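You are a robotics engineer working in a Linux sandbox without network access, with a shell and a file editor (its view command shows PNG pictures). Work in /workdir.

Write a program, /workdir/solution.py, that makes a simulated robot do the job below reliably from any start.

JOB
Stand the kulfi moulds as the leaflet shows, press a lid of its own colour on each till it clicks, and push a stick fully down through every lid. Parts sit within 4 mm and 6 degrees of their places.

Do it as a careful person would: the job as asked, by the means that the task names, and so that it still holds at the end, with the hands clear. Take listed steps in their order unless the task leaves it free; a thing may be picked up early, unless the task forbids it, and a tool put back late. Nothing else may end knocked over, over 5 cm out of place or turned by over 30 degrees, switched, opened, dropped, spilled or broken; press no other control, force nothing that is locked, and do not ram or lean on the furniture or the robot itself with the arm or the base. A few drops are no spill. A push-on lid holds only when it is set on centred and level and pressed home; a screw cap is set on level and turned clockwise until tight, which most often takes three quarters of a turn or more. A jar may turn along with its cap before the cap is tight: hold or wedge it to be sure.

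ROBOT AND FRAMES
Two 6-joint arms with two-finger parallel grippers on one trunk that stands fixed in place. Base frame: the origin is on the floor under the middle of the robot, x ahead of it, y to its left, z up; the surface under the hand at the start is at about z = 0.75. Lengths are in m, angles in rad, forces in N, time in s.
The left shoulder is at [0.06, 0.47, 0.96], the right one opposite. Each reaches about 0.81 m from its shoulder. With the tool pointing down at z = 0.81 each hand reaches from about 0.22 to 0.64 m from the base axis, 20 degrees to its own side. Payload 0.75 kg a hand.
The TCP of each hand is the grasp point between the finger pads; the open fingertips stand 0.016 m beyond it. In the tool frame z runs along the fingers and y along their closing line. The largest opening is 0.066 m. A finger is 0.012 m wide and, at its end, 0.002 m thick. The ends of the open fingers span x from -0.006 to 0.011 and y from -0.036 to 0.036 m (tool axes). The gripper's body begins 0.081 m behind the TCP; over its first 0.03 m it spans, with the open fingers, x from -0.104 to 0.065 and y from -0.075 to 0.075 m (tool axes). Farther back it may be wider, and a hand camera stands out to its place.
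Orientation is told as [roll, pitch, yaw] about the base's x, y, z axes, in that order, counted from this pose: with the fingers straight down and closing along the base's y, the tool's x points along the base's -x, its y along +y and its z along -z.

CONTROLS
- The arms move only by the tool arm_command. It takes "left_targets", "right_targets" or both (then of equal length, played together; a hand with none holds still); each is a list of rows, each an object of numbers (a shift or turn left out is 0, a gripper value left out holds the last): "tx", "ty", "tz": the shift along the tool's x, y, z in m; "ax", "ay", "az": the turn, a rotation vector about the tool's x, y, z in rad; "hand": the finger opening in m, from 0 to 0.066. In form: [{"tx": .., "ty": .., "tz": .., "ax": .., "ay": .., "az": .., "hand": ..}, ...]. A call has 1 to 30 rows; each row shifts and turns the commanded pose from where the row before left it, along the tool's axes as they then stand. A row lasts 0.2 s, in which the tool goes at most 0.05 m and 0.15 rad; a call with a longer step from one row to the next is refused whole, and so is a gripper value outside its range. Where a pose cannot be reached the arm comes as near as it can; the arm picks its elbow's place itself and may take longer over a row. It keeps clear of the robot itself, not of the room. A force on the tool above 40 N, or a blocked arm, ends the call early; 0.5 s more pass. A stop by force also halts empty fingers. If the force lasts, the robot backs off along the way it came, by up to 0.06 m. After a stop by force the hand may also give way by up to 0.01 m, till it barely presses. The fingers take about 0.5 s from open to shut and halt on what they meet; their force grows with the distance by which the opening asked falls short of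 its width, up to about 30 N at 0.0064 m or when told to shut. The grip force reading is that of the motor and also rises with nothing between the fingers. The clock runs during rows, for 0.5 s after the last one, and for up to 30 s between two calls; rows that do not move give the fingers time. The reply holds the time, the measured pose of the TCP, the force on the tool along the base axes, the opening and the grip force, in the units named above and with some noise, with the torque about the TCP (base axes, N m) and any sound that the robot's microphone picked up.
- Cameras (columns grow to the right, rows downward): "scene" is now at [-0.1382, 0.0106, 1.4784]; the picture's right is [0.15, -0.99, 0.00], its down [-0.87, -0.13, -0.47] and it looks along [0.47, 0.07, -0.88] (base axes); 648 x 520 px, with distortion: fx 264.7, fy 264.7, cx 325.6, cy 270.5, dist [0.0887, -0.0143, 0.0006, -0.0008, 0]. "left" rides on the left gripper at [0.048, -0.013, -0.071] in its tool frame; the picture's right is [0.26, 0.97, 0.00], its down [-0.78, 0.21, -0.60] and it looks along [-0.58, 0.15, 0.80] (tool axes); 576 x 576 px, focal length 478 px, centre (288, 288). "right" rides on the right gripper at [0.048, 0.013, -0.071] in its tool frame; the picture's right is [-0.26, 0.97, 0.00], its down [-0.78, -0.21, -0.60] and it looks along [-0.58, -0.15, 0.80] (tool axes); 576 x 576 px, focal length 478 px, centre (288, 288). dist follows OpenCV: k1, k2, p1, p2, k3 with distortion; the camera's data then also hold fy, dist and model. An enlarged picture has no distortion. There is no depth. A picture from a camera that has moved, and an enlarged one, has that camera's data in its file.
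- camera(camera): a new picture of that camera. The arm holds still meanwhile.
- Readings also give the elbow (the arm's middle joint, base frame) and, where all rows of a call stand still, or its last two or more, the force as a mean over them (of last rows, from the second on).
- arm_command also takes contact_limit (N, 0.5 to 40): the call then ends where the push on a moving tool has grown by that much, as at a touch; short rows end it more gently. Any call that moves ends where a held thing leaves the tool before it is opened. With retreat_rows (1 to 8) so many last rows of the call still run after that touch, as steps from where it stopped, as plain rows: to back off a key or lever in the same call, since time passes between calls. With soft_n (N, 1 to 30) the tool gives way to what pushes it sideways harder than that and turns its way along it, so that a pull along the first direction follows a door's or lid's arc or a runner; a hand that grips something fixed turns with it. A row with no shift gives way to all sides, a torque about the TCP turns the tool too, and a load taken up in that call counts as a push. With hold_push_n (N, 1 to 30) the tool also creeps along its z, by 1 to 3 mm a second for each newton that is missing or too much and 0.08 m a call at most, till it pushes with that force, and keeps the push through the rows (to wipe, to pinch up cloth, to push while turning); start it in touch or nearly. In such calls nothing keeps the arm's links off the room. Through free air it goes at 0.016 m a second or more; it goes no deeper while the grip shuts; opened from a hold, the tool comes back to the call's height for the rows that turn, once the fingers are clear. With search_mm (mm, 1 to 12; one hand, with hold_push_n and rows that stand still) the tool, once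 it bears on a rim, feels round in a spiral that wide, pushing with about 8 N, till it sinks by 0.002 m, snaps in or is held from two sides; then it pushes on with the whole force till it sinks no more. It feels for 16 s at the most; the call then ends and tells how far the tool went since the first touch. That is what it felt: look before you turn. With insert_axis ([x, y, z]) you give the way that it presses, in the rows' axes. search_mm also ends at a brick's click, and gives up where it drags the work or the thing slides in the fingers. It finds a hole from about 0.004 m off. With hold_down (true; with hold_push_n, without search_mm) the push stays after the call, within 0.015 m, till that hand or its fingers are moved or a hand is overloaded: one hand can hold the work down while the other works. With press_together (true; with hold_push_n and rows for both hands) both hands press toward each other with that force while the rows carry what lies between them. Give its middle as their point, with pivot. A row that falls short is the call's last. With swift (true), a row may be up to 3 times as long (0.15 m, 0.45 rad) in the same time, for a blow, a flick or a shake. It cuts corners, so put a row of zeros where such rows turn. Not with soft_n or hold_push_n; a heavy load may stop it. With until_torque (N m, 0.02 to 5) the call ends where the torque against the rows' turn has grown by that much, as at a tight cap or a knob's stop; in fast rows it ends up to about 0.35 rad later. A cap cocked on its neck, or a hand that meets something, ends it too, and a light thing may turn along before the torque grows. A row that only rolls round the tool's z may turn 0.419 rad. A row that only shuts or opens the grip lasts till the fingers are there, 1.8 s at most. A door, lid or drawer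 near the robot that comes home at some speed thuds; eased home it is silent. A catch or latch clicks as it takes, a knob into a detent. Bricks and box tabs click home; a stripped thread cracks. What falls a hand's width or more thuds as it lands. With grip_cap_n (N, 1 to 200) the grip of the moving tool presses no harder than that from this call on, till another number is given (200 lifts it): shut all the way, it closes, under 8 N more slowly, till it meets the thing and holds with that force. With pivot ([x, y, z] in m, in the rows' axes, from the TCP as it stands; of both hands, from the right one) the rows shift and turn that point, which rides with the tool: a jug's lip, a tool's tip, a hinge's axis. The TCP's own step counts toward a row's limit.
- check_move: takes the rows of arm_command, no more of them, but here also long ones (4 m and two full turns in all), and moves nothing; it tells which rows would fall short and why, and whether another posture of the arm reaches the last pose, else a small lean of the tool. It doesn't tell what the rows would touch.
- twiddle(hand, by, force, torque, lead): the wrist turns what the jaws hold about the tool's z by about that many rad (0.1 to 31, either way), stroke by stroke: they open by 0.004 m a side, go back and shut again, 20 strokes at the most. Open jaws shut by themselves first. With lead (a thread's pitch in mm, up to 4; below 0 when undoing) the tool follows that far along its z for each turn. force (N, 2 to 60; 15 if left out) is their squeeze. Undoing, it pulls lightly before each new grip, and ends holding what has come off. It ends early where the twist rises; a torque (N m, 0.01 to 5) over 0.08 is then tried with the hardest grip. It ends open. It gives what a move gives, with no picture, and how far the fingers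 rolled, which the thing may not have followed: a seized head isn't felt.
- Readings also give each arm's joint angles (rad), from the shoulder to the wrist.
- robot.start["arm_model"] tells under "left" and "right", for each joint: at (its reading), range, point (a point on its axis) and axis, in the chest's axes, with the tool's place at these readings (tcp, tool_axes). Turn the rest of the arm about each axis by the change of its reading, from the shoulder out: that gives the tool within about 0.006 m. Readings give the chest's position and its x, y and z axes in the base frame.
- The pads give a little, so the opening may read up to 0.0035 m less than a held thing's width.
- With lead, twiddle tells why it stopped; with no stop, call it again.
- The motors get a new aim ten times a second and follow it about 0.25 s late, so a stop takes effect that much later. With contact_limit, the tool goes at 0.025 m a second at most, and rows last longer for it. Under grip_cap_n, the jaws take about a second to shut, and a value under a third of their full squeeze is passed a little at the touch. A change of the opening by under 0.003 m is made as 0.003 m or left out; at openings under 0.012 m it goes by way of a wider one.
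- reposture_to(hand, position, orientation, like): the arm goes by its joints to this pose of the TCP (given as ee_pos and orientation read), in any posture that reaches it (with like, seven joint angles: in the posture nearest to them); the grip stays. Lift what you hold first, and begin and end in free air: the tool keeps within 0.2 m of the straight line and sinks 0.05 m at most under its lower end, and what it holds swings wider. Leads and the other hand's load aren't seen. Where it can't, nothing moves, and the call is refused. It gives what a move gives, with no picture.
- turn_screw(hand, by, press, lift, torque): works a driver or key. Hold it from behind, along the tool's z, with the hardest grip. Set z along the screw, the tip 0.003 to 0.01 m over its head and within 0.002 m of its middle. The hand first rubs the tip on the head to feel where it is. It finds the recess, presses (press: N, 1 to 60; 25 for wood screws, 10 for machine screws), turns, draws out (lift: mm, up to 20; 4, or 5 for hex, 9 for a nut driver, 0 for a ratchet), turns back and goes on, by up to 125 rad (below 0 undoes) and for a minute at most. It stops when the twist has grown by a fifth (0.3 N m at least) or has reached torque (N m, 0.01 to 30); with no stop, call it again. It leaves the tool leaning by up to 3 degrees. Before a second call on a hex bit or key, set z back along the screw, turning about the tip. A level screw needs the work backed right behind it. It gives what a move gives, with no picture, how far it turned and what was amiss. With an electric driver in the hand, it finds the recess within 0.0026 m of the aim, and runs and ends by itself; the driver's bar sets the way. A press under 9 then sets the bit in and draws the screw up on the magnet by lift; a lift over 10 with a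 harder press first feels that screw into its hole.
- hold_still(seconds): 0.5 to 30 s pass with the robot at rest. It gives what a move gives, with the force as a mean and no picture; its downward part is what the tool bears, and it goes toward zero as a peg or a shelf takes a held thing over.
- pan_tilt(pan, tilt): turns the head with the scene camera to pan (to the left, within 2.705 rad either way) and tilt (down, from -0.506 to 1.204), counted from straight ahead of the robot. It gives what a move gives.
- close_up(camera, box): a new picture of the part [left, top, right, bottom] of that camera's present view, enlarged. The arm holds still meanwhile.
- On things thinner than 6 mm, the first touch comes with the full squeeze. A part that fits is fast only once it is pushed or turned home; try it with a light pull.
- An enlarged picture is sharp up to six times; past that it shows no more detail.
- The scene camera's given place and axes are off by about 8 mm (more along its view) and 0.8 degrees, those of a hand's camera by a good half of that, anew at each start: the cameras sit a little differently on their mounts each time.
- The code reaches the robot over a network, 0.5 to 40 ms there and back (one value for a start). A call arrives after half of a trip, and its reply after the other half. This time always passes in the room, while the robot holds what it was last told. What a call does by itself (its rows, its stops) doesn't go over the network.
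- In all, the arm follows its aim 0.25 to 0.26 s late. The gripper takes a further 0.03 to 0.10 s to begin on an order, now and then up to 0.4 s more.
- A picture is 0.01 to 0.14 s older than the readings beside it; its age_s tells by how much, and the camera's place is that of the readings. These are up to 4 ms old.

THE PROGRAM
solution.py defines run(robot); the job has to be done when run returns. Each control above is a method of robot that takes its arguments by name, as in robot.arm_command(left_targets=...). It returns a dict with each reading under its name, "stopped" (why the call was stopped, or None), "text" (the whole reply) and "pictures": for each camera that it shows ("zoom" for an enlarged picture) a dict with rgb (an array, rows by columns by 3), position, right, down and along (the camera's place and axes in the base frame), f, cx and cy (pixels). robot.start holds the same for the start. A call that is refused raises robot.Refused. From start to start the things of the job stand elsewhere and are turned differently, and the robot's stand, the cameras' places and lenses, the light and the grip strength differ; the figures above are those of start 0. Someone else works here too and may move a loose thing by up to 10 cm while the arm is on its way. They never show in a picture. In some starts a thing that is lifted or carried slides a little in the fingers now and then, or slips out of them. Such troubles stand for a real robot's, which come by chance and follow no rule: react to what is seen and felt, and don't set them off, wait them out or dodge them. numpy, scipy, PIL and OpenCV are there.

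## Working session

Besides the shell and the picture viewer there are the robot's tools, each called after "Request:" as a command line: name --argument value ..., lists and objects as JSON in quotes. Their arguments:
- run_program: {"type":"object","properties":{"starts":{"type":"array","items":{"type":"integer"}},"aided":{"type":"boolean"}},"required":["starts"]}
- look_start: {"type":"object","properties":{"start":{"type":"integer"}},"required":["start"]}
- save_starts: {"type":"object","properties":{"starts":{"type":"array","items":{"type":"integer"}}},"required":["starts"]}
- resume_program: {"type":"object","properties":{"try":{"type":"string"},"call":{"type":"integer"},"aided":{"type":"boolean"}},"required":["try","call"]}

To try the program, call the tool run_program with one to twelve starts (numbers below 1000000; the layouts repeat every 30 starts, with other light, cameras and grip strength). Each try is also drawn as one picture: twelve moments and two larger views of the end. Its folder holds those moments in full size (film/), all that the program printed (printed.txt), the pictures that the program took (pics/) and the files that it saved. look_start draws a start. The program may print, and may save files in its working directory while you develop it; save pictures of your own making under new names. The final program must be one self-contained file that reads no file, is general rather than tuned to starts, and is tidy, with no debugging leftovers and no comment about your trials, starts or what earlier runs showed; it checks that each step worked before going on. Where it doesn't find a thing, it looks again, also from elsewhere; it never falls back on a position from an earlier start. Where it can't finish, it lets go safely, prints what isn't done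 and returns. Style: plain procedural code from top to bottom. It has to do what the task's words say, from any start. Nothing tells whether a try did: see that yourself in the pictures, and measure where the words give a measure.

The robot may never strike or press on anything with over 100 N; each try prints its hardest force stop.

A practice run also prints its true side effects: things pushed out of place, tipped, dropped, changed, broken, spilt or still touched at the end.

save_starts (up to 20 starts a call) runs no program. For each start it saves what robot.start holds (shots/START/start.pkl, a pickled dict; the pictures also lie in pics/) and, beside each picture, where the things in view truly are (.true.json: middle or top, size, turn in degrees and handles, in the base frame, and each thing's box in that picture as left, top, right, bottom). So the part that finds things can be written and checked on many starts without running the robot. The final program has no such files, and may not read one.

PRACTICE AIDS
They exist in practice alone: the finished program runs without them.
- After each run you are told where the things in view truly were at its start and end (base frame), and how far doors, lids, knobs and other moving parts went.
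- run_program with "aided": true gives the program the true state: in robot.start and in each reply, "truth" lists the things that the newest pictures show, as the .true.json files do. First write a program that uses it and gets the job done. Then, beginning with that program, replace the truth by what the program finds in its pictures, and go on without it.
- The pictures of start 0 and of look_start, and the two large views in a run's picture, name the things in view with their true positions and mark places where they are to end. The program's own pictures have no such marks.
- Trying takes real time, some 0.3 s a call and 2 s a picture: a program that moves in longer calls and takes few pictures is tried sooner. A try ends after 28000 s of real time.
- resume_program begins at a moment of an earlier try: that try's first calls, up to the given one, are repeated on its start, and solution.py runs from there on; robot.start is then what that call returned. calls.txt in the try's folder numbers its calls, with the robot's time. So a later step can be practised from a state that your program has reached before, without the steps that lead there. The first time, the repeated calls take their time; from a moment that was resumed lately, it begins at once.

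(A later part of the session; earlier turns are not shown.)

View /workdir/pics/r173.png

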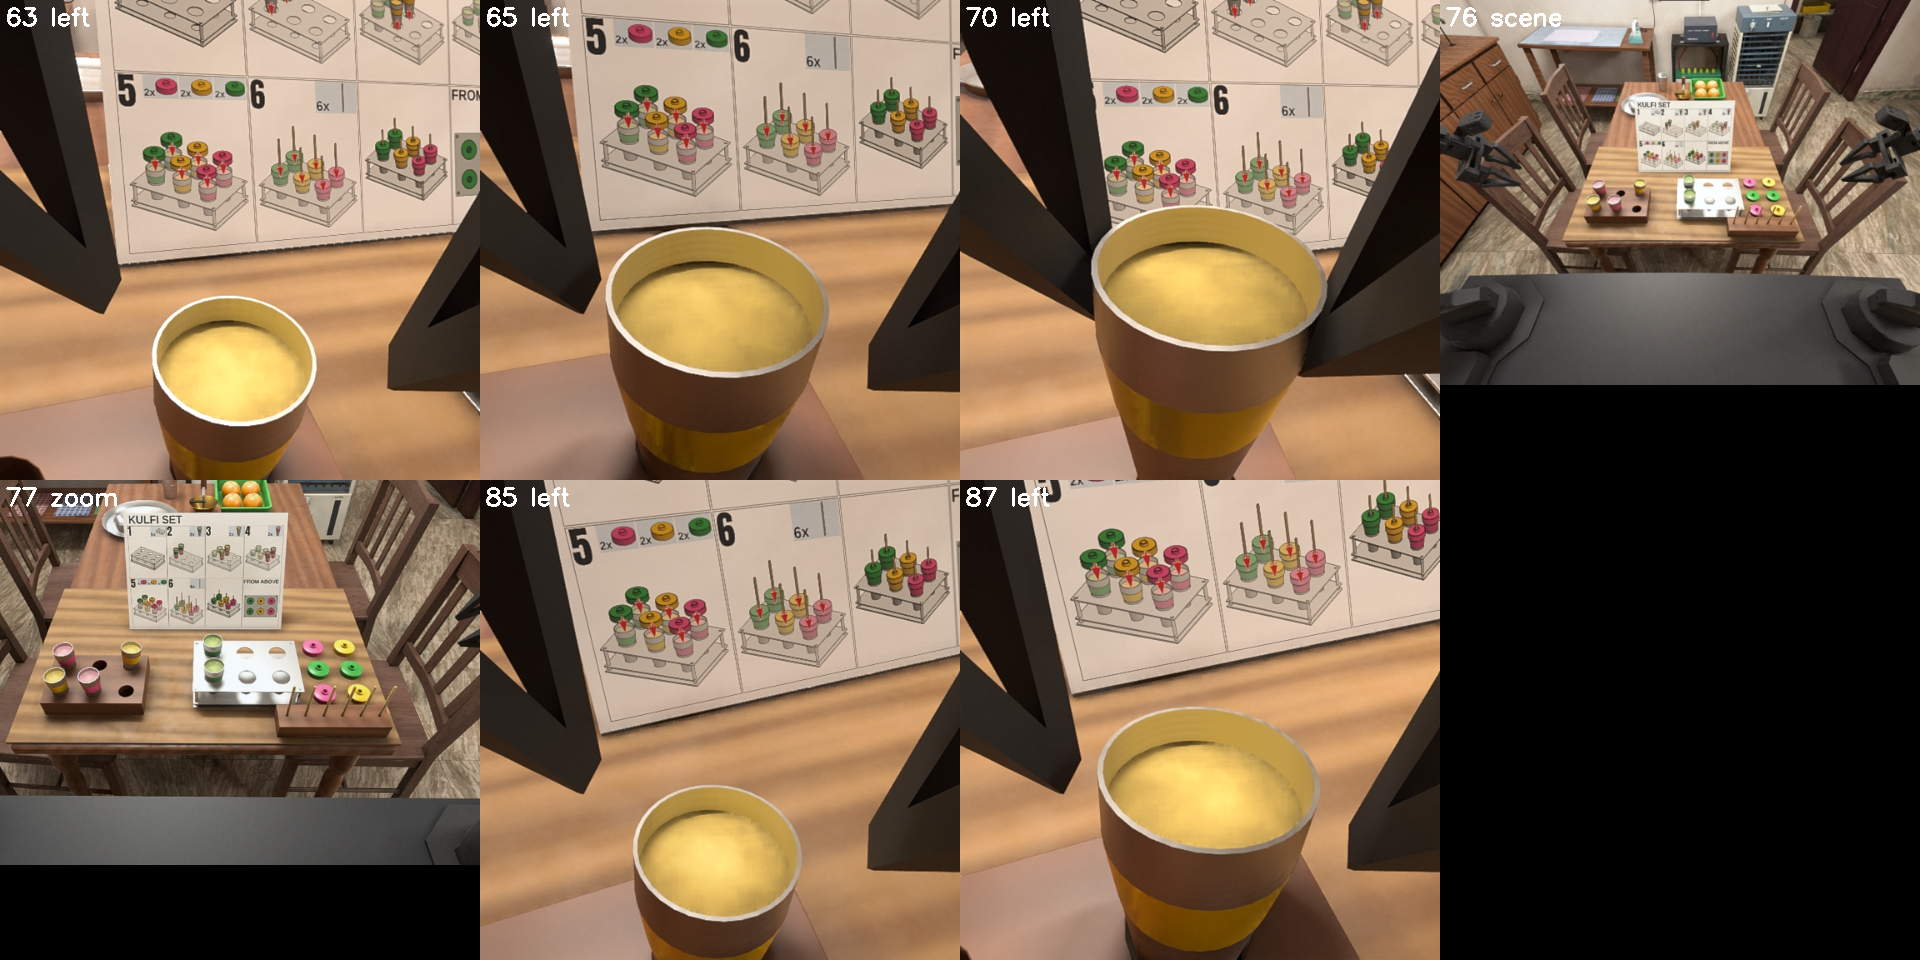

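View /workdir/pics/r174.png

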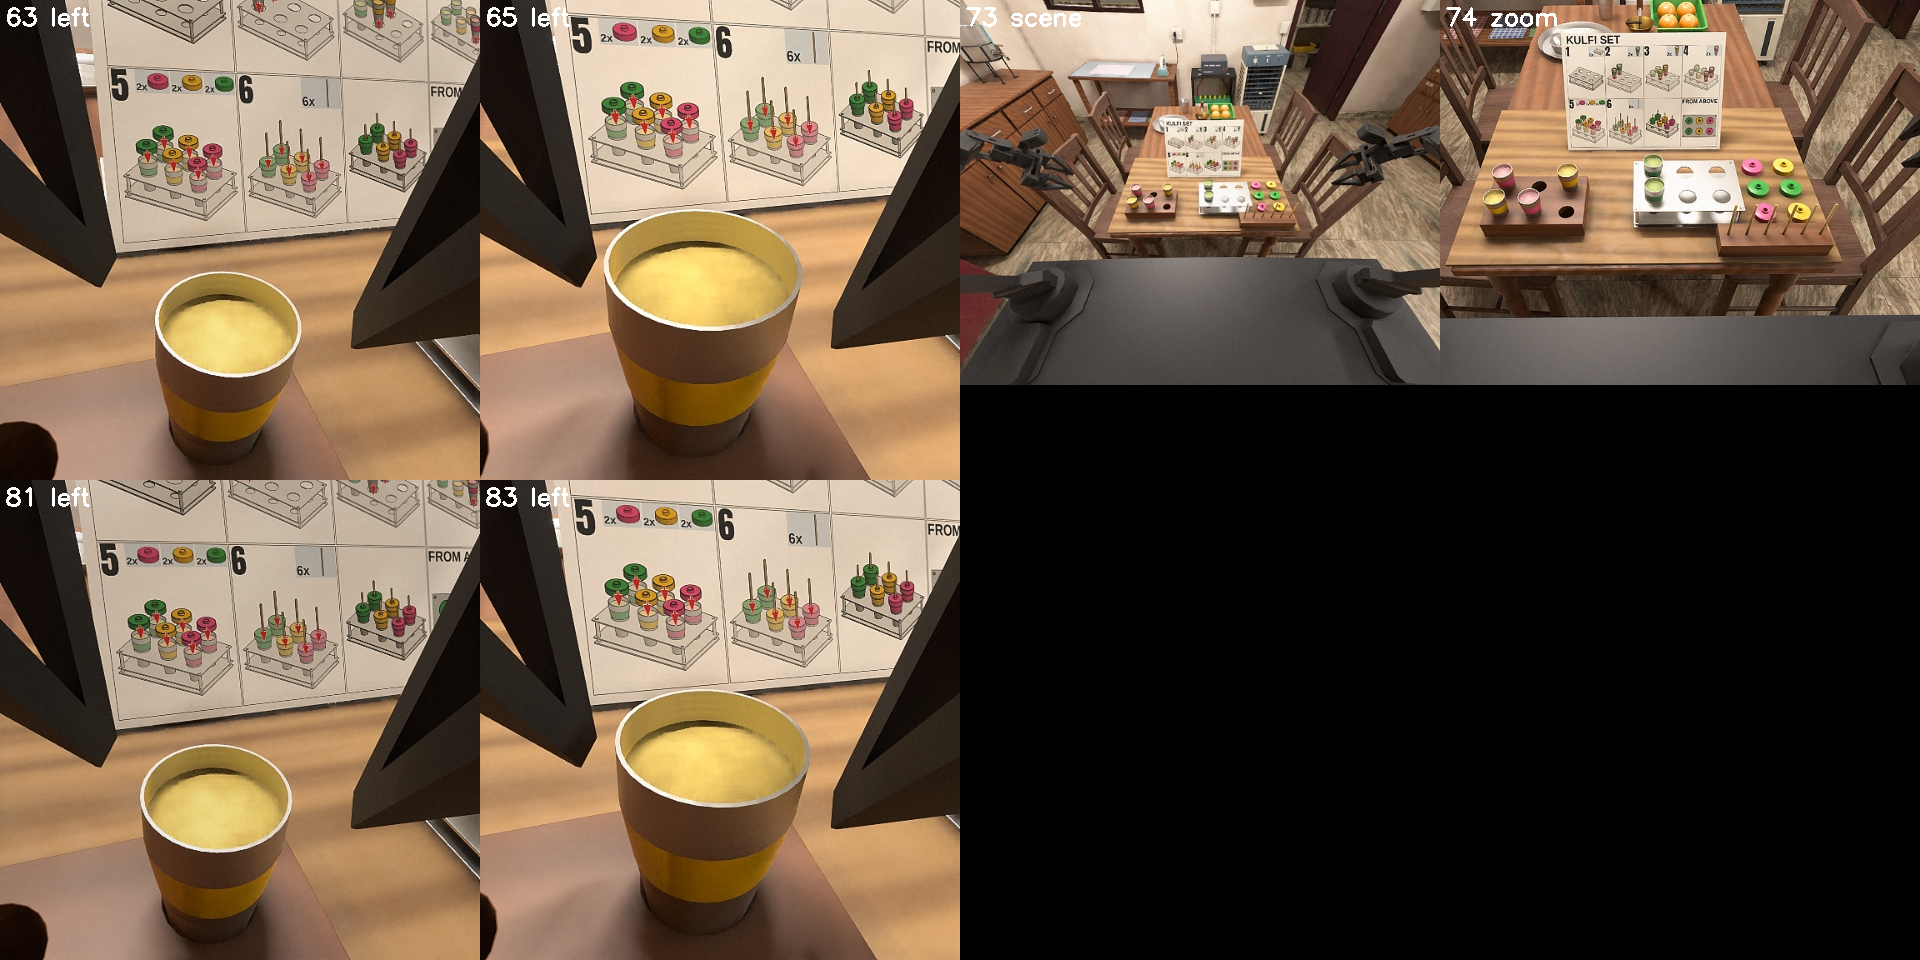

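View /workdir/pics/r175.png

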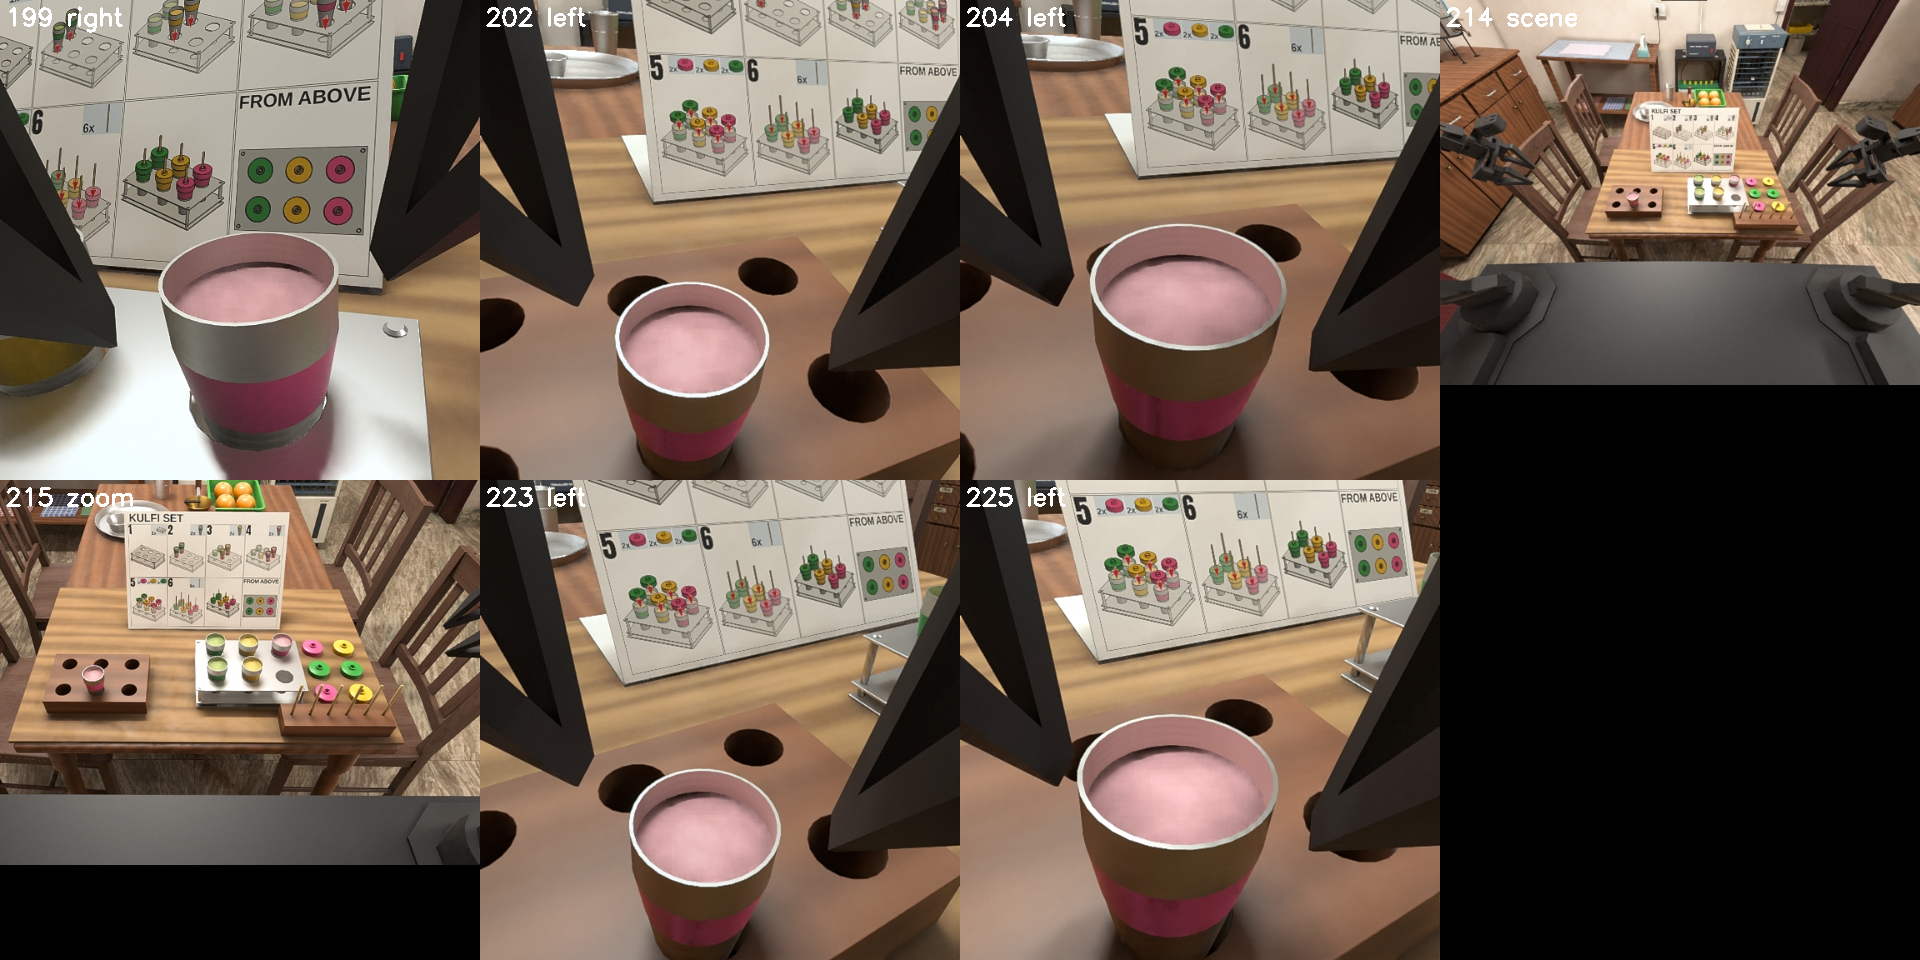

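```bash
cd /workdir && sed -n 1,520p solution.py
```

```text
"""Stand six kulfi moulds in the rack as the leaflet shows, click a lid on each, and push a stick through every lid.

Things are found by laying models of their edges on the pictures. The arms are soft and their readings are off, so each
arm keeps an estimate of its own errors, which every look corrects. Each step is checked; after one that went wrong, the
hands draw back, the table is surveyed anew and the step is tried again.
"""
import cv2
import numpy as np
from scipy.spatial.transform import Rotation

MM = 0.001
DEG = np.pi / 180
UP = np.array([0.0, 0.0, 1.0])


# ---------------------------------------------------------------- frames

def frame(position=(0, 0, 0), axes=np.eye(3)):
    T = np.eye(4)
    T[:3, :3], T[:3, 3] = axes, position
    return T


def turn(vector):
    return cv2.Rodrigues(np.array(vector, float))[0]


def apply(T, points):
    return np.asarray(points) @ T[:3, :3].T + T[:3, 3]


def twist(x, pivot):
    """The rigid motion with shift x[:3] and rotation vector x[3:] about pivot."""
    R = turn(x[3:])
    return frame(pivot + x[:3] - R @ pivot, R)


def twist_of(T, pivot):
    return np.r_[apply(T, pivot) - pivot, Rotation.from_matrix(T[:3, :3]).as_rotvec()]


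def spread(*sigmas):
    return np.diag(np.square(sigmas))


# ---------------------------------------------------------------- the parts
# A part is a dict with its kind and its pose; the origin lies under its middle and z points up.

BOARD = 0.759       # datum for all heights; the head's camera and both arms are corrected to it
# Round parts: walls as (z0, r0, z1, r1); rings on a wall, on a top face and where the colour shows as (z, r).
ROUND = {
    "mould": {"height": 0.100, "radius": 0.023, "paint": [(0.077, 0.022), (0.070, 0.021)],
              "walls": [(0.001, 0.0111, 0.085, 0.023), (0.085, 0.023, 0.099, 0.023)],
              "wall rings": [(0.0833, 0.0228), (0.0634, 0.0201), (0.0, 0.011)], "top rings": [(0.100, 0.0224)]},
    "lid": {"height": 0.014, "radius": 0.0263, "paint": [(0.007, 0.0263), (0.014, 0.021), (0.017, 0.0081)],
            "walls": [(0.001, 0.0263, 0.013, 0.0263)],
            "wall rings": [(0.0, 0.0263)], "top rings": [(0.014, 0.0263), (0.020, 0.0081), (0.020, 0.0055)]},
    "stick": {"height": 0.135, "radius": 0.00275,
              "walls": [(0.003, 0.00275, 0.132, 0.00275)],
              "wall rings": [(0.0003, 0.0018)] * 3, "top rings": [(0.135, 0.0016)]},
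}
# Boxes: half length, half width and height.
BOXES = {"rack": (0.082, 0.125, 0.060), "mould block": (0.075, 0.115, 0.045), "stick block": (0.030, 0.120, 0.041),
         "leaflet": (0.072, 0.2105, 0.264)}
# The rack's holes and the leaflet's discs, in the order of the leaflet's steps: left to right, far before near.
HOLES = np.array([[x, y, 0] for y in (0.078, 0, -0.078) for x in (0.039, -0.039)])
DISCS = np.array([[x, y, 0] for y in (-0.1228, -0.1514, -0.1800) for x in (0.0787, 0.0501)])
CARD = frame((-0.072, 0, 0), turn([0, -60.6 * DEG, 0]))
# What the blocks hold at first, and where.
SOCKETS = {"mould block": ("mould", [[x, y, 0] for x in (-0.04, 0.04) for y in (-0.075, 0, 0.075)]),
           "stick block": ("stick", [[0, y, 0.006] for y in np.linspace(0.1, -0.1, 6)])}
# How high each part's foot stands above the board when it is home, and the height of the lid's boss.
HOME = {"mould": 0.003, "lid": 0.091, "stick": 0.023}
BOSS = 0.020
LYING = frame((-0.05, 0, 0.011), turn([0, 82 * DEG, 0]))     # a mould on its side, with its mouth toward x


def part_height(part):
    return BOXES[part["kind"]][2] if part["kind"] in BOXES else ROUND[part["kind"]]["height"]


def arc(centre, radius, middle=0.0, half=np.pi, bright=0):
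    """Edge points on a level circle; a row holds the point, the tangent and 1 for a thin bright line, -1 for a wall's side."""
    count = max(2, int(half * np.sqrt(radius) * 100))
    a = middle + half * ((np.arange(count) + 0.5) * 2 / count - 1)
    zero = np.zeros(count)
    return np.c_[centre + radius * np.c_[np.cos(a), np.sin(a), zero], -np.sin(a), np.cos(a), zero, zero + bright]


def line(start, end, step=0.003, sort=0):
    start, way = np.array(start), np.subtract(end, start)
    count = max(2, int(np.linalg.norm(way) / step))
    share = (np.arange(count)[:, None] + 0.5) / count
    return np.c_[start + share * way, np.tile(way / np.linalg.norm(way), (count, 1)), np.full(count, sort)]


def shifted(edges, T):
    return np.c_[apply(T, edges[:, :3]), edges[:, 3:6] @ T[:3, :3].T, edges[:, 6:]]


def box_edges(kind):
    length, width, top = BOXES[kind]
    if kind == "leaflet":
        corners = np.array([[0.3, width, 0], [0, width, 0], [0, -width, 0], [0.3, -width, 0]])
        edges = [line(corners[k - 1], corners[k], 0.01) for k in range(4)] + [arc(disc, 0.0096)[::2] for disc in DISCS]
        return shifted(np.concatenate(edges), CARD)
    corners = np.array([[1, 1, 1], [-1, 1, 1], [-1, -1, 1], [1, -1, 1]]) * [length, width, top]
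    edges = [line(corners[k - 1], corners[k], 0.007) for k in range(4)]
    if kind == "rack":
        edges += [arc(hole + UP * top, 0.0206) for hole in HOLES]
    return np.concatenate(edges)


def shape_edges(kind, eye):
    """The edges of a part in its own frame, as they show from eye."""
    if kind in BOXES:
        return box_edges(kind)
    shape, edges = ROUND[kind], []
    bearing, distance = np.arctan2(eye[1], eye[0]), np.hypot(eye[0], eye[1])
    for z0, r0, z1, r1 in shape["walls"]:
        half = np.arccos(np.clip((r0 + (r1 - r0) * (eye[2] - z0) / (z1 - z0)) / distance, -1, 1))
        for side in (-1, 1):
            out = turn(UP * (bearing + side * half))[:, 0]
            edges.append(line(*[r0 * out + UP * z0, r1 * out + UP * z1][::side], sort=-1))
    half = np.arccos(min(1, shape["radius"] / distance))
    edges += [arc(UP * z, r, bearing, 0.85 * half) for z, r in shape["wall rings"]]
    for z, r in shape["top rings"]:
        if eye[2] - z > 0.1 * distance:
            edges.append(arc(UP * z, r, bright=kind == "mould"))
        elif r > 0.02:
            edges.append(arc(UP * z, shape["radius"], bearing, half))
    return np.concatenate(edges)


def hidden(points, eye, part):
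    """Which points the part hides from eye."""
    card = part["kind"] == "leaflet"
    into = np.linalg.inv(part["pose"] @ CARD @ frame((0.15, 0, 0)) if card else part["pose"])
    points = apply(into, points)
    ray = apply(into, eye) - points + 1e-9
    if part["kind"] in BOXES:
        size = np.array((0.15, BOXES["leaflet"][1], 0) if card else BOXES[part["kind"]]) + MM
        shares = np.sort([(size - points) / ray, (size * [-1, -1, 0] - points) / ray], axis=0)
        return np.maximum(shares[0].max(1), 0) < np.minimum(shares[1].min(1), 1)
    shape = ROUND[part["kind"]]
    ends = np.sort(np.clip((np.array([[-MM, shape["height"] + MM]]) - points[:, 2:]) / ray[:, 2:], 0, 1), axis=1)
    share = np.clip(-(points[:, :2] * ray[:, :2]).sum(1) / (ray[:, :2] ** 2).sum(1), ends[:, 0], ends[:, 1])
    nearest = points + share[:, None] * ray
    radius = np.interp(nearest[:, 2], shape["walls"][0][0::2], shape["walls"][0][1::2])
    return (ends[:, 1] > ends[:, 0]) & (np.hypot(nearest[:, 0], nearest[:, 1]) < radius + 1.5 * MM)


# ---------------------------------------------------------------- edges in pictures

EDGE_NOISE = 1.5    # pixels
BLOOM = 0.8         # pixels by which a round part may look wider or thinner than it is
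MODEL_ERROR = 0.4 * MM
RANDOM = np.random.default_rng(0)


def make_view(picture):
    u, _, vt = np.linalg.svd(np.array([picture["right"], picture["down"], picture["along"]], float).T)
    return {"pose": frame(picture["position"], u @ vt), "f": picture["f"],
            "centre": np.array([picture["cx"], picture["cy"]]) - 0.5,
            "image": cv2.GaussianBlur(picture["rgb"].astype(np.float32), (0, 0), 0.9),
            "mask": np.zeros(picture["rgb"].shape[:2], np.uint8)}


def lens_of(picture):
    return picture["f"], [picture["cx"], picture["cy"]], np.array(picture["rgb"].shape[1::-1]), picture.get("dist", (0, 0))[:2]


def box_around(lens, eye, point, radius):
    """The part of a camera's picture that shows what lies within radius of point; eye is the camera's pose."""
    (f, centre, size, (k1, k2)), d = lens, apply(np.linalg.inv(eye), point)
    flat = d[:2] / d[2]
    half = np.minimum(f * radius / abs(d[2]) * size / size[0], size / 2 - 1)
    middle = np.clip(flat * (1 + k1 * (flat @ flat) + k2 * (flat @ flat) ** 2) * f + centre, half, size - half)
    return [int(round(x)) for x in (*(middle - half), *(middle + half))]


def project(view, points):
    d = (points - view["pose"][:3, 3]) @ view["pose"][:3, :3]
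    return d[..., :2] / np.maximum(d[..., 2:], 1e-3) * view["f"] + view["centre"]


def in_picture(view, pixels, margin=3):
    rows, columns = view["image"].shape[:2]
    return ((pixels >= margin) & (pixels < [columns - 1 - margin, rows - 1 - margin])).all(-1)


def sample(image, pixels):
    return cv2.remap(image, pixels.astype(np.float32), None, cv2.INTER_LINEAR, borderMode=cv2.BORDER_REPLICATE)


def normals(view, edges):
    pixels = project(view, edges[:, :3])
    along = project(view, edges[:, :3] + 1e-5 * edges[:, 3:6]) - pixels
    along /= np.linalg.norm(along, axis=1, keepdims=True) + 1e-12
    return pixels, along[:, ::-1] * [1, -1]


def edge_maps(view):
    """How clearly each pixel lies on an edge, in per cent, for eight directions."""
    if "maps" not in view:
        gx, gy = (cv2.Sobel(view["image"], cv2.CV_32F, k, 1 - k) / 8 for k in (1, 0))
        xx, xy, yy = (gx * gx).sum(2), (gx * gy).sum(2), (gy * gy).sum(2)
        view["maps"] = []
        for angle in np.arange(8) * np.pi / 8:
            across = (xx + yy) / 2 + (xx - yy) / 2 * float(np.cos(2 * angle)) + xy * float(np.sin(2 * angle))
            clear = np.sqrt(np.maximum(across, 0)) - 1.8 * np.sqrt(np.maximum(xx + yy - across, 0))
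            view["maps"].append(np.clip((clear - 1) * 100 / 6, 0, 100).astype(np.uint8))
    return view["maps"]


def match_scores(view, edges, points, slack):
    """Mean edge evidence for many trial placements (points) of the same edges, within slack pixels."""
    slack = int(np.clip(round(slack), 1, 12))
    if slack not in view:
        size = np.ones((slack | 1, slack | 1), np.uint8)
        wide = [cv2.GaussianBlur(cv2.dilate(m, size).astype(np.float32), (0, 0), slack / 2) for m in edge_maps(view)]
        view[slack] = np.array([np.rint(m - 0.7 * cv2.blur(m, (6 * slack + 9,) * 2)).astype(np.int8) for m in wide])
    across = normals(view, edges)[1]
    direction = np.round(np.arctan2(across[:, 1], across[:, 0]) * 8 / np.pi).astype(int) % 8
    pixels = project(view, points)
    seen = in_picture(view, pixels, 0)
    index = np.where(seen[..., None], pixels + 0.5, 0).astype(int)
    return (view[slack][direction, index[..., 1], index[..., 0]] * seen).mean(-1) / 100


def find_edges(view, edges, reach):
    """For each model point the offset, along its normal, of the best edge within reach pixels."""
    pixels, across = normals(view, edges)
    offsets = np.arange(-reach - 0.5, reach + 0.6, 0.5)

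    def profile(shift):
        line = pixels[:, None] + (offsets + shift)[..., None] * across[:, None]
        along = 1.5 * (across[:, ::-1] * [1, -1])[:, None]
        return sum(sample(view["image"], line + k * along) for k in (-1, 0, 1)) / 3

    response = np.linalg.norm(profile(0.75) - profile(-0.75), axis=2)
    if (edges[:, 6] > 0).any():
        distance = np.linalg.norm(edges[:, :3] - view["pose"][:3, 3], axis=1, keepdims=True)
        flank = np.clip(view["f"] * MM / distance, 2, 7)
        bright = profile(0).min(2) - (profile(flank).min(2) + profile(-flank).min(2)) / 2
        response = np.where(edges[:, 6:7] > 0, bright, response)
    inner = response[:, 1:-1]
    peak = (inner >= response[:, :-2]) & (inner > response[:, 2:]) & (inner > 6)
    merit = peak * np.sqrt(np.clip(inner, 0, 60)) * np.exp(-0.5 * (offsets[1:-1] / reach) ** 2)
    best, rows = merit.argmax(1) + 1, np.arange(len(edges))
    low, top, high = (response[rows, best + k] for k in (-1, 0, 1))
    offset = offsets[best] + 0.25 * np.clip((high - low) / np.maximum(2 * top - low - high, 1e-6), -1, 1)
    return offset, peak.any(1) * np.clip(top / 20, 0, 1), across


def outline_of(view, parts, others=()):
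    """For fit: a function that gives the visible edges of parts that have moved as one among the others."""
    def outline(motion):
        eye = apply(np.linalg.inv(motion), view["pose"][:3, 3])
        owned = [shifted(shape_edges(part["kind"], apply(np.linalg.inv(part["pose"]), eye)), part["pose"])
                 for part in parts] + [np.zeros((0, 7))]
        owner = np.concatenate([np.full(len(edges), k) for k, edges in enumerate(owned)])
        edges = np.concatenate(owned)
        keep = np.ones(len(edges), bool)
        for k, part in enumerate(parts):
            keep &= (owner == k) | ~hidden(edges[:, :3], eye, part)
        edges = shifted(edges[keep], motion)
        keep = in_picture(view, project(view, edges[:, :3]))
        for part in others:
            keep &= ~hidden(edges[:, :3], view["pose"][:3, 3], part)
        column, row = project(view, edges[keep, :3]).astype(int).T
        return edges[keep][view["mask"][row, column] == 0]
    return outline


def search(view, edges, pivot, prior):
    """A rough twist of the edges onto the picture's, by narrowing a cloud of guesses."""
    edges = edges[::max(1, len(edges) // 130)]
    lever = edges[:, :3] - pivot
    pixel = np.median(np.linalg.norm(edges[:, :3] - view["pose"][:3, 3], axis=1)) / view["f"]
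    root, whiten = np.linalg.cholesky(prior), np.linalg.inv(prior)
    guesses, size = np.zeros((1, 6)), 1.0
    while True:
        steps = RANDOM.standard_normal((2500, 6)) @ root.T * size
        blur = np.sqrt(np.mean((steps[:50, None, :3] + np.cross(steps[:50, None, 3:], lever)) ** 2)) / pixel
        guesses = np.r_[guesses, guesses[RANDOM.integers(len(guesses), size=len(steps))] + steps]
        points = edges[:, :3] + guesses[:, None, :3] + np.cross(guesses[:, None, 3:], lever)
        score = match_scores(view, edges, points, blur / 2.5) - 0.002 * ((guesses @ whiten) * guesses).sum(1)
        guesses = guesses[np.argsort(-score)[:30]]
        if blur < 4:
            return guesses[0]
        size *= 0.45


def fit(view, outline, pivot, prior):
    """Lay a model on a picture. outline(motion) gives the model's visible edges after that motion.

    Returns the motion, the covariance of its twist about pivot, and the share of edge points that were found.
    """
    edges = outline(np.eye(4))
    if len(edges) < 12:
        return np.eye(4), prior, 0.0
    x = search(view, edges, pivot, prior)
    whiten = np.diag(np.full(7, BLOOM ** -2))
    whiten[:6, :6] = np.linalg.inv(prior)
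    grain = np.clip(MODEL_ERROR * view["f"] / np.median(np.linalg.norm(edges[:, :3] - view["pose"][:3, 3], axis=1)), 1, 2.5)
    for reach in np.maximum((7, 5, 3, 2, 2), np.round(2 * grain)):
        edges = outline(twist(x, pivot))
        if len(edges) < 12:
            return np.eye(4), prior, 0.0
        offset, strength, across = find_edges(view, edges, reach)
        d = (edges[:, :3] - view["pose"][:3, 3]) @ view["pose"][:3, :3]
        slope = np.c_[across, -(across * d[:, :2]).sum(1) / d[:, 2]] * view["f"] / d[:, 2:] @ view["pose"][:3, :3].T
        J = np.c_[slope, np.cross(edges[:, :3] - pivot - x[:3], slope), edges[:, 6] < 0]
        step = np.zeros(7)
        for scale in (reach, reach / 2, reach / 3, reach / 4):
            weight = strength / (1 + ((offset - J @ step) / scale) ** 2) ** 2 / EDGE_NOISE ** 2
            covariance = np.linalg.inv(J.T @ (J * weight[:, None]) + whiten)
            step = covariance @ (J.T @ (weight * offset) - whiten[:, :6] @ x)
        x = x + step[:6]
    found = (strength > 0) & (np.abs(offset - J @ step) < grain)
    return twist(x, pivot), covariance[:6, :6], found.mean()


def colour_at(view, points):
    """The name of the colour at those points, or None if too few of them show one."""
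    if len(points) < 5:
        return None
    hue, saturation, _ = cv2.cvtColor(sample(view["image"], project(view, points)[None]) / 255, cv2.COLOR_RGB2HSV)[0].T
    if np.mean(saturation > 0.25) < 0.3:
        return None
    hue = np.median((hue[saturation > 0.25] + 140) % 360 - 140)
    return "pink" if hue < 14 else "yellow" if hue < 64 else "green"


# ---------------------------------------------------------------- the arms

SHOULDERS = {"left": np.array([0.06, 0.47, 0.96]), "right": np.array([0.06, -0.47, 0.96])}
LINKS = (0.30587, 0.300, 0.19975)
JOINT_AXES = np.eye(3)[[2, 1, 1, 0, 1, 0]]
JOINT_ZEROS = np.array([0, -1.3752, -0.195, 0, 0, 0])
JOINT_SIGNS = {"left": np.array([-1, 1, 1, -1, 1, -1]), "right": np.ones(6)}
STIFFNESS = np.array([43, 265, 227, 10.4, 37, 10.4])
FRICTION = np.array([4.5, 10, 8, 1.5, 2.5, 5.5]) * 1e-3
JOINT_RANGES = np.array([[-2.0, -3.0, 0.27, -2.6, 0.2, -2.9], [2.0, -0.15, 2.75, 2.6, 2.15, 2.9]])
EASY_SLACK = np.array([0.18, 0.10, 0.18, 0.18, 0.18, 0.18])
LEAST_BEND, EASY_BEND = 0.25, 0.5
DOWN = np.diag([-1.0, 1.0, -1.0])
OPEN = 0.066
PAD, FINGER_CORNER = np.array([0.003, 0.0, 0.008]), np.array([0.008, 0.0, 0.016])
# What is estimated for each arm, with its spread: joint offsets, a shift of the whole arm,
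# a twist that varies with the posture, and the twist of a held part in the fingers.
ERRORS = np.array([0.015, 0.01, 0.015, 0.035, 0.03, 0.035] + [0.013, 0.013, 0.008] + [0.0025] * 3 + [0.015] * 3
                  + [0.0015, 0.0005, 0.0015, 0.04, 0.04, 0.03])
POSTURE, GRIP = slice(9, 15), slice(15, 21)


def kinematics(side, q):
    """The TCP's pose at joint angles q, and the Jacobian."""
    R, point, axes, points = np.eye(3), SHOULDERS[side], [], []
    for axis, angle, length in zip(JOINT_AXES, q, (0, LINKS[0], LINKS[1], 0, LINKS[2], 0)):
        axes.append(R @ axis)
        points.append(point)
        R = R @ turn(axis * angle)
        point = point + length * R[:, 0]
    return frame(point, R[:, ::-1] * [-1, 1, 1]), np.c_[np.cross(axes, point - np.array(points)), axes].T


def error_map(J):
    return np.c_[J, np.eye(6)[:, :3], np.eye(6), np.zeros((6, 6))]


def true_pose(arm, q=None):
    pose, J = kinematics(arm["side"], arm["q"] if q is None else q)
    return twist(error_map(J) @ arm["error"], pose[:3, 3]) @ pose


def grip_of(arm):
    """The pose of the held part in the tool frame."""
    return twist(arm["error"][GRIP], PAD) @ arm["grip"]


def pose_gap(target, pose):
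    return twist_of(target @ np.linalg.inv(pose), pose[:3, 3])


def wrist_of(side, pose):
    return pose[:3, 3] - LINKS[2] * pose[:3, 2] - SHOULDERS[side]


def joints_at(side, pose):
    """Joint angles for a pose of the TCP, with the elbow up and the wrist bent the way it starts."""
    wrist, upper, fore = wrist_of(side, pose), LINKS[0], LINKS[1]
    bend = np.arccos(np.clip((wrist @ wrist - upper ** 2 - fore ** 2) / (2 * upper * fore), -1, np.cos(LEAST_BEND)))
    swing = np.arctan2(wrist[1], wrist[0])
    lift = -np.arctan2(wrist[2], np.hypot(*wrist[:2])) - np.arctan2(fore * np.sin(bend), upper + fore * np.cos(bend))
    rest = (turn(UP * swing) @ turn([0, lift + bend, 0])).T @ (pose[:3, 2::-1] * [1, 1, -1])
    return np.array([swing, lift, bend, np.arctan2(rest[1, 0], -rest[2, 0]), np.arccos(np.clip(rest[0, 0], -1, 1)),
                     np.arctan2(rest[0, 1], rest[0, 2])])


def solve(arm, target, rounds=4):
    """Joint angles that bring the TCP truly to target, or as near as the elbow allows."""
    q = joints_at(arm["side"], target)
    for _ in range(rounds):
        q = joints_at(arm["side"], kinematics(arm["side"], q)[0] @ np.linalg.inv(true_pose(arm, q)) @ target)
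    return q


def workable(q, margin=0.0):
    """Whether the joints are in their ranges, with elbow and wrist not so straight that they can't be steered."""
    return bool(((q > JOINT_RANGES[0] + margin) & (q < JOINT_RANGES[1] - margin)).all())


def read_pose(reply, side):
    return frame(reply[side + "_ee_pos"], Rotation.from_euler("xyz", reply[side + "_orientation"]).as_matrix() @ DOWN)


def take_pose(arm, pose):
    """Bring the arm's joint angles in line with a pose reading."""
    near, J = kinematics(arm["side"], arm["q"])
    A = J * np.array([5, 5, 5, 1, 1, 1])[:, None]
    arm["q"] = arm["q"] + np.linalg.solve(A.T @ A + 0.02 * np.eye(6), A.T @ (pose_gap(pose, near) * [5, 5, 5, 1, 1, 1]))


def take_reading(arm, reply):
    side = arm["side"]
    arm["q"] = np.delete(reply[side + "_joint angles"], 2) * JOINT_SIGNS[side] + JOINT_ZEROS
    take_pose(arm, read_pose(reply, side))
    arm["opening"] = reply[side + "_gripper_width"]
    arm["clicks"] += any(word in text for text in reply.get("text", "").splitlines() if text.startswith("heard")
                         for word in ("snap", "click"))


def make_arm(robot, side):
    mount = np.linalg.inv(read_pose(robot.start, side)) @ make_view(robot.start["pictures"][side])["pose"]
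    arm = {"side": side, "aim": read_pose(robot.start, side), "stated mount": mount, "mount": mount,
           "lens": lens_of(robot.start["pictures"][side]), "holds": None, "parked": False, "clicks": 0,
           "error": np.zeros(21), "error spread": spread(*ERRORS), "lean": np.zeros(6),
           "lag": np.c_[np.zeros(6), FRICTION], "lag spread": np.array([spread(0.005, f / 4) for f in FRICTION])}
    take_reading(arm, robot.start)
    arm["seen at"] = arm["aim"]
    return arm


def learn_lag(arm, miss, distance):
    """Each joint rests at a bias plus or minus a friction band behind its aim; refine both from the miss."""
    for j in range(6):
        h = np.array([1, arm["lean"][j]])
        P = arm["lag spread"][j] + spread(FRICTION[j] * 0.08 + 0.01 * distance, FRICTION[j] * 0.02)
        gain = P @ h / (h @ P @ h + (0.001 + FRICTION[j] * 0.15) ** 2)
        arm["lag"][j] += gain * miss[j]
        arm["lag spread"][j] = P - np.outer(gain, h @ P)
    arm["lag"][:, 1] = np.clip(arm["lag"][:, 1], FRICTION / 3, FRICTION * 1.8)


def drive(robot, arm, path, free=True, push=None):
    """Send the joints along path; push gives a downward force for each step. Returns whether nothing stopped it."""
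    rows, before, start, arm["parked"] = [], arm["q"], arm["q"], False
    for k, q in enumerate(path):
        load = kinematics(arm["side"], q)[1][2] * -push[k] / STIFFNESS if push is not None else 0
        arm["lean"] = np.clip(arm["lean"] + (q - before + load) / 0.001, -1, 1)
        aim = kinematics(arm["side"], q + arm["lag"][:, 0] + arm["lag"][:, 1] * arm["lean"] + load)[0]
        step = twist_of(np.linalg.inv(arm["aim"]) @ aim, np.zeros(3))
        parts = int(max(np.linalg.norm(step[:3]) / 0.048, np.linalg.norm(step[3:]) / 0.145)) + 1
        for n in range(parts):
            shift = turn(-step[3:] * n / parts) @ step[:3] / parts
            rows.append(dict(zip(("tx", "ty", "tz", "ax", "ay", "az"), np.r_[shift, step[3:] / parts].tolist())))
        arm["aim"], before = aim, q
    for first in range(0, len(rows), 30):
        if not command(robot, arm, rows[first:first + 30]):
            return False
    if free:
        learn_lag(arm, np.clip(path[-1] - arm["q"], -0.015, 0.015), np.abs(arm["q"] - start).max())
    return True


def command(robot, arm, rows):
    """Run the rows. Returns whether they ran in full; if not, the arm's aim starts anew from where it is."""
    reply = robot.arm_command(**{arm["side"] + "_targets": rows})
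    take_reading(arm, reply)
    if reply["stopped"] or arm["side"] + " hand out of reach" in reply["text"]:
        arm["aim"], arm["lean"] = read_pose(reply, arm["side"]), np.zeros(6)
        arm["lag spread"][:, 0, 0] += 0.005 ** 2
        return False
    return True


def set_fingers(robot, arm, opening):
    command(robot, arm, [{"hand": float(opening)}, {}])


def between(arm, start, end, share):
    """A pose on the way from start to end that swings about the shoulder and never turns the hand right round."""
    shoulder, ends = SHOULDERS[arm["side"]], []
    for pose in (start, end):
        x, y, z = pose[:3, 3] - shoulder
        bearing = np.arctan2(y, x)
        closing = turn(-UP * bearing) @ pose[:3, 1]
        yaw = bearing + np.arctan2(-closing[0], closing[1])
        ends.append(np.r_[np.hypot(x, y), z, bearing, yaw, cv2.Rodrigues(turn(-UP * yaw) @ pose[:3, :3] @ DOWN)[0][:, 0]])
    radius, z, bearing, yaw, *lean = ends[0] + share * (ends[1] - ends[0])
    return frame(shoulder + turn(UP * bearing) @ [radius, 0, z], turn(UP * yaw) @ turn(lean) @ DOWN)


def leg(arm, first, last, pace):
    """Joint angles from first to last, easing in and out, with steps of about pace."""
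    start, end = true_pose(arm, first), true_pose(arm, last)
    length = max(np.linalg.norm(end[:3, 3] - start[:3, 3]), 0.3 * np.abs(last - first)[3:].max())
    count = int(np.ceil(length / pace + 1.2 * min(length / pace, 2)))
    shares = (1 - np.cos(np.pi * np.arange(1, count) / max(count, 1))) / 2
    return [solve(arm, between(arm, start, end, share)) for share in shares] + [last]


def move(robot, arm, target, pace=0.012, free=True):
    return drive(robot, arm, leg(arm, arm["q"], solve(arm, target), pace), free)


def miss_at(arm, target, point):
    return apply(true_pose(arm), point) - apply(target, point)
```

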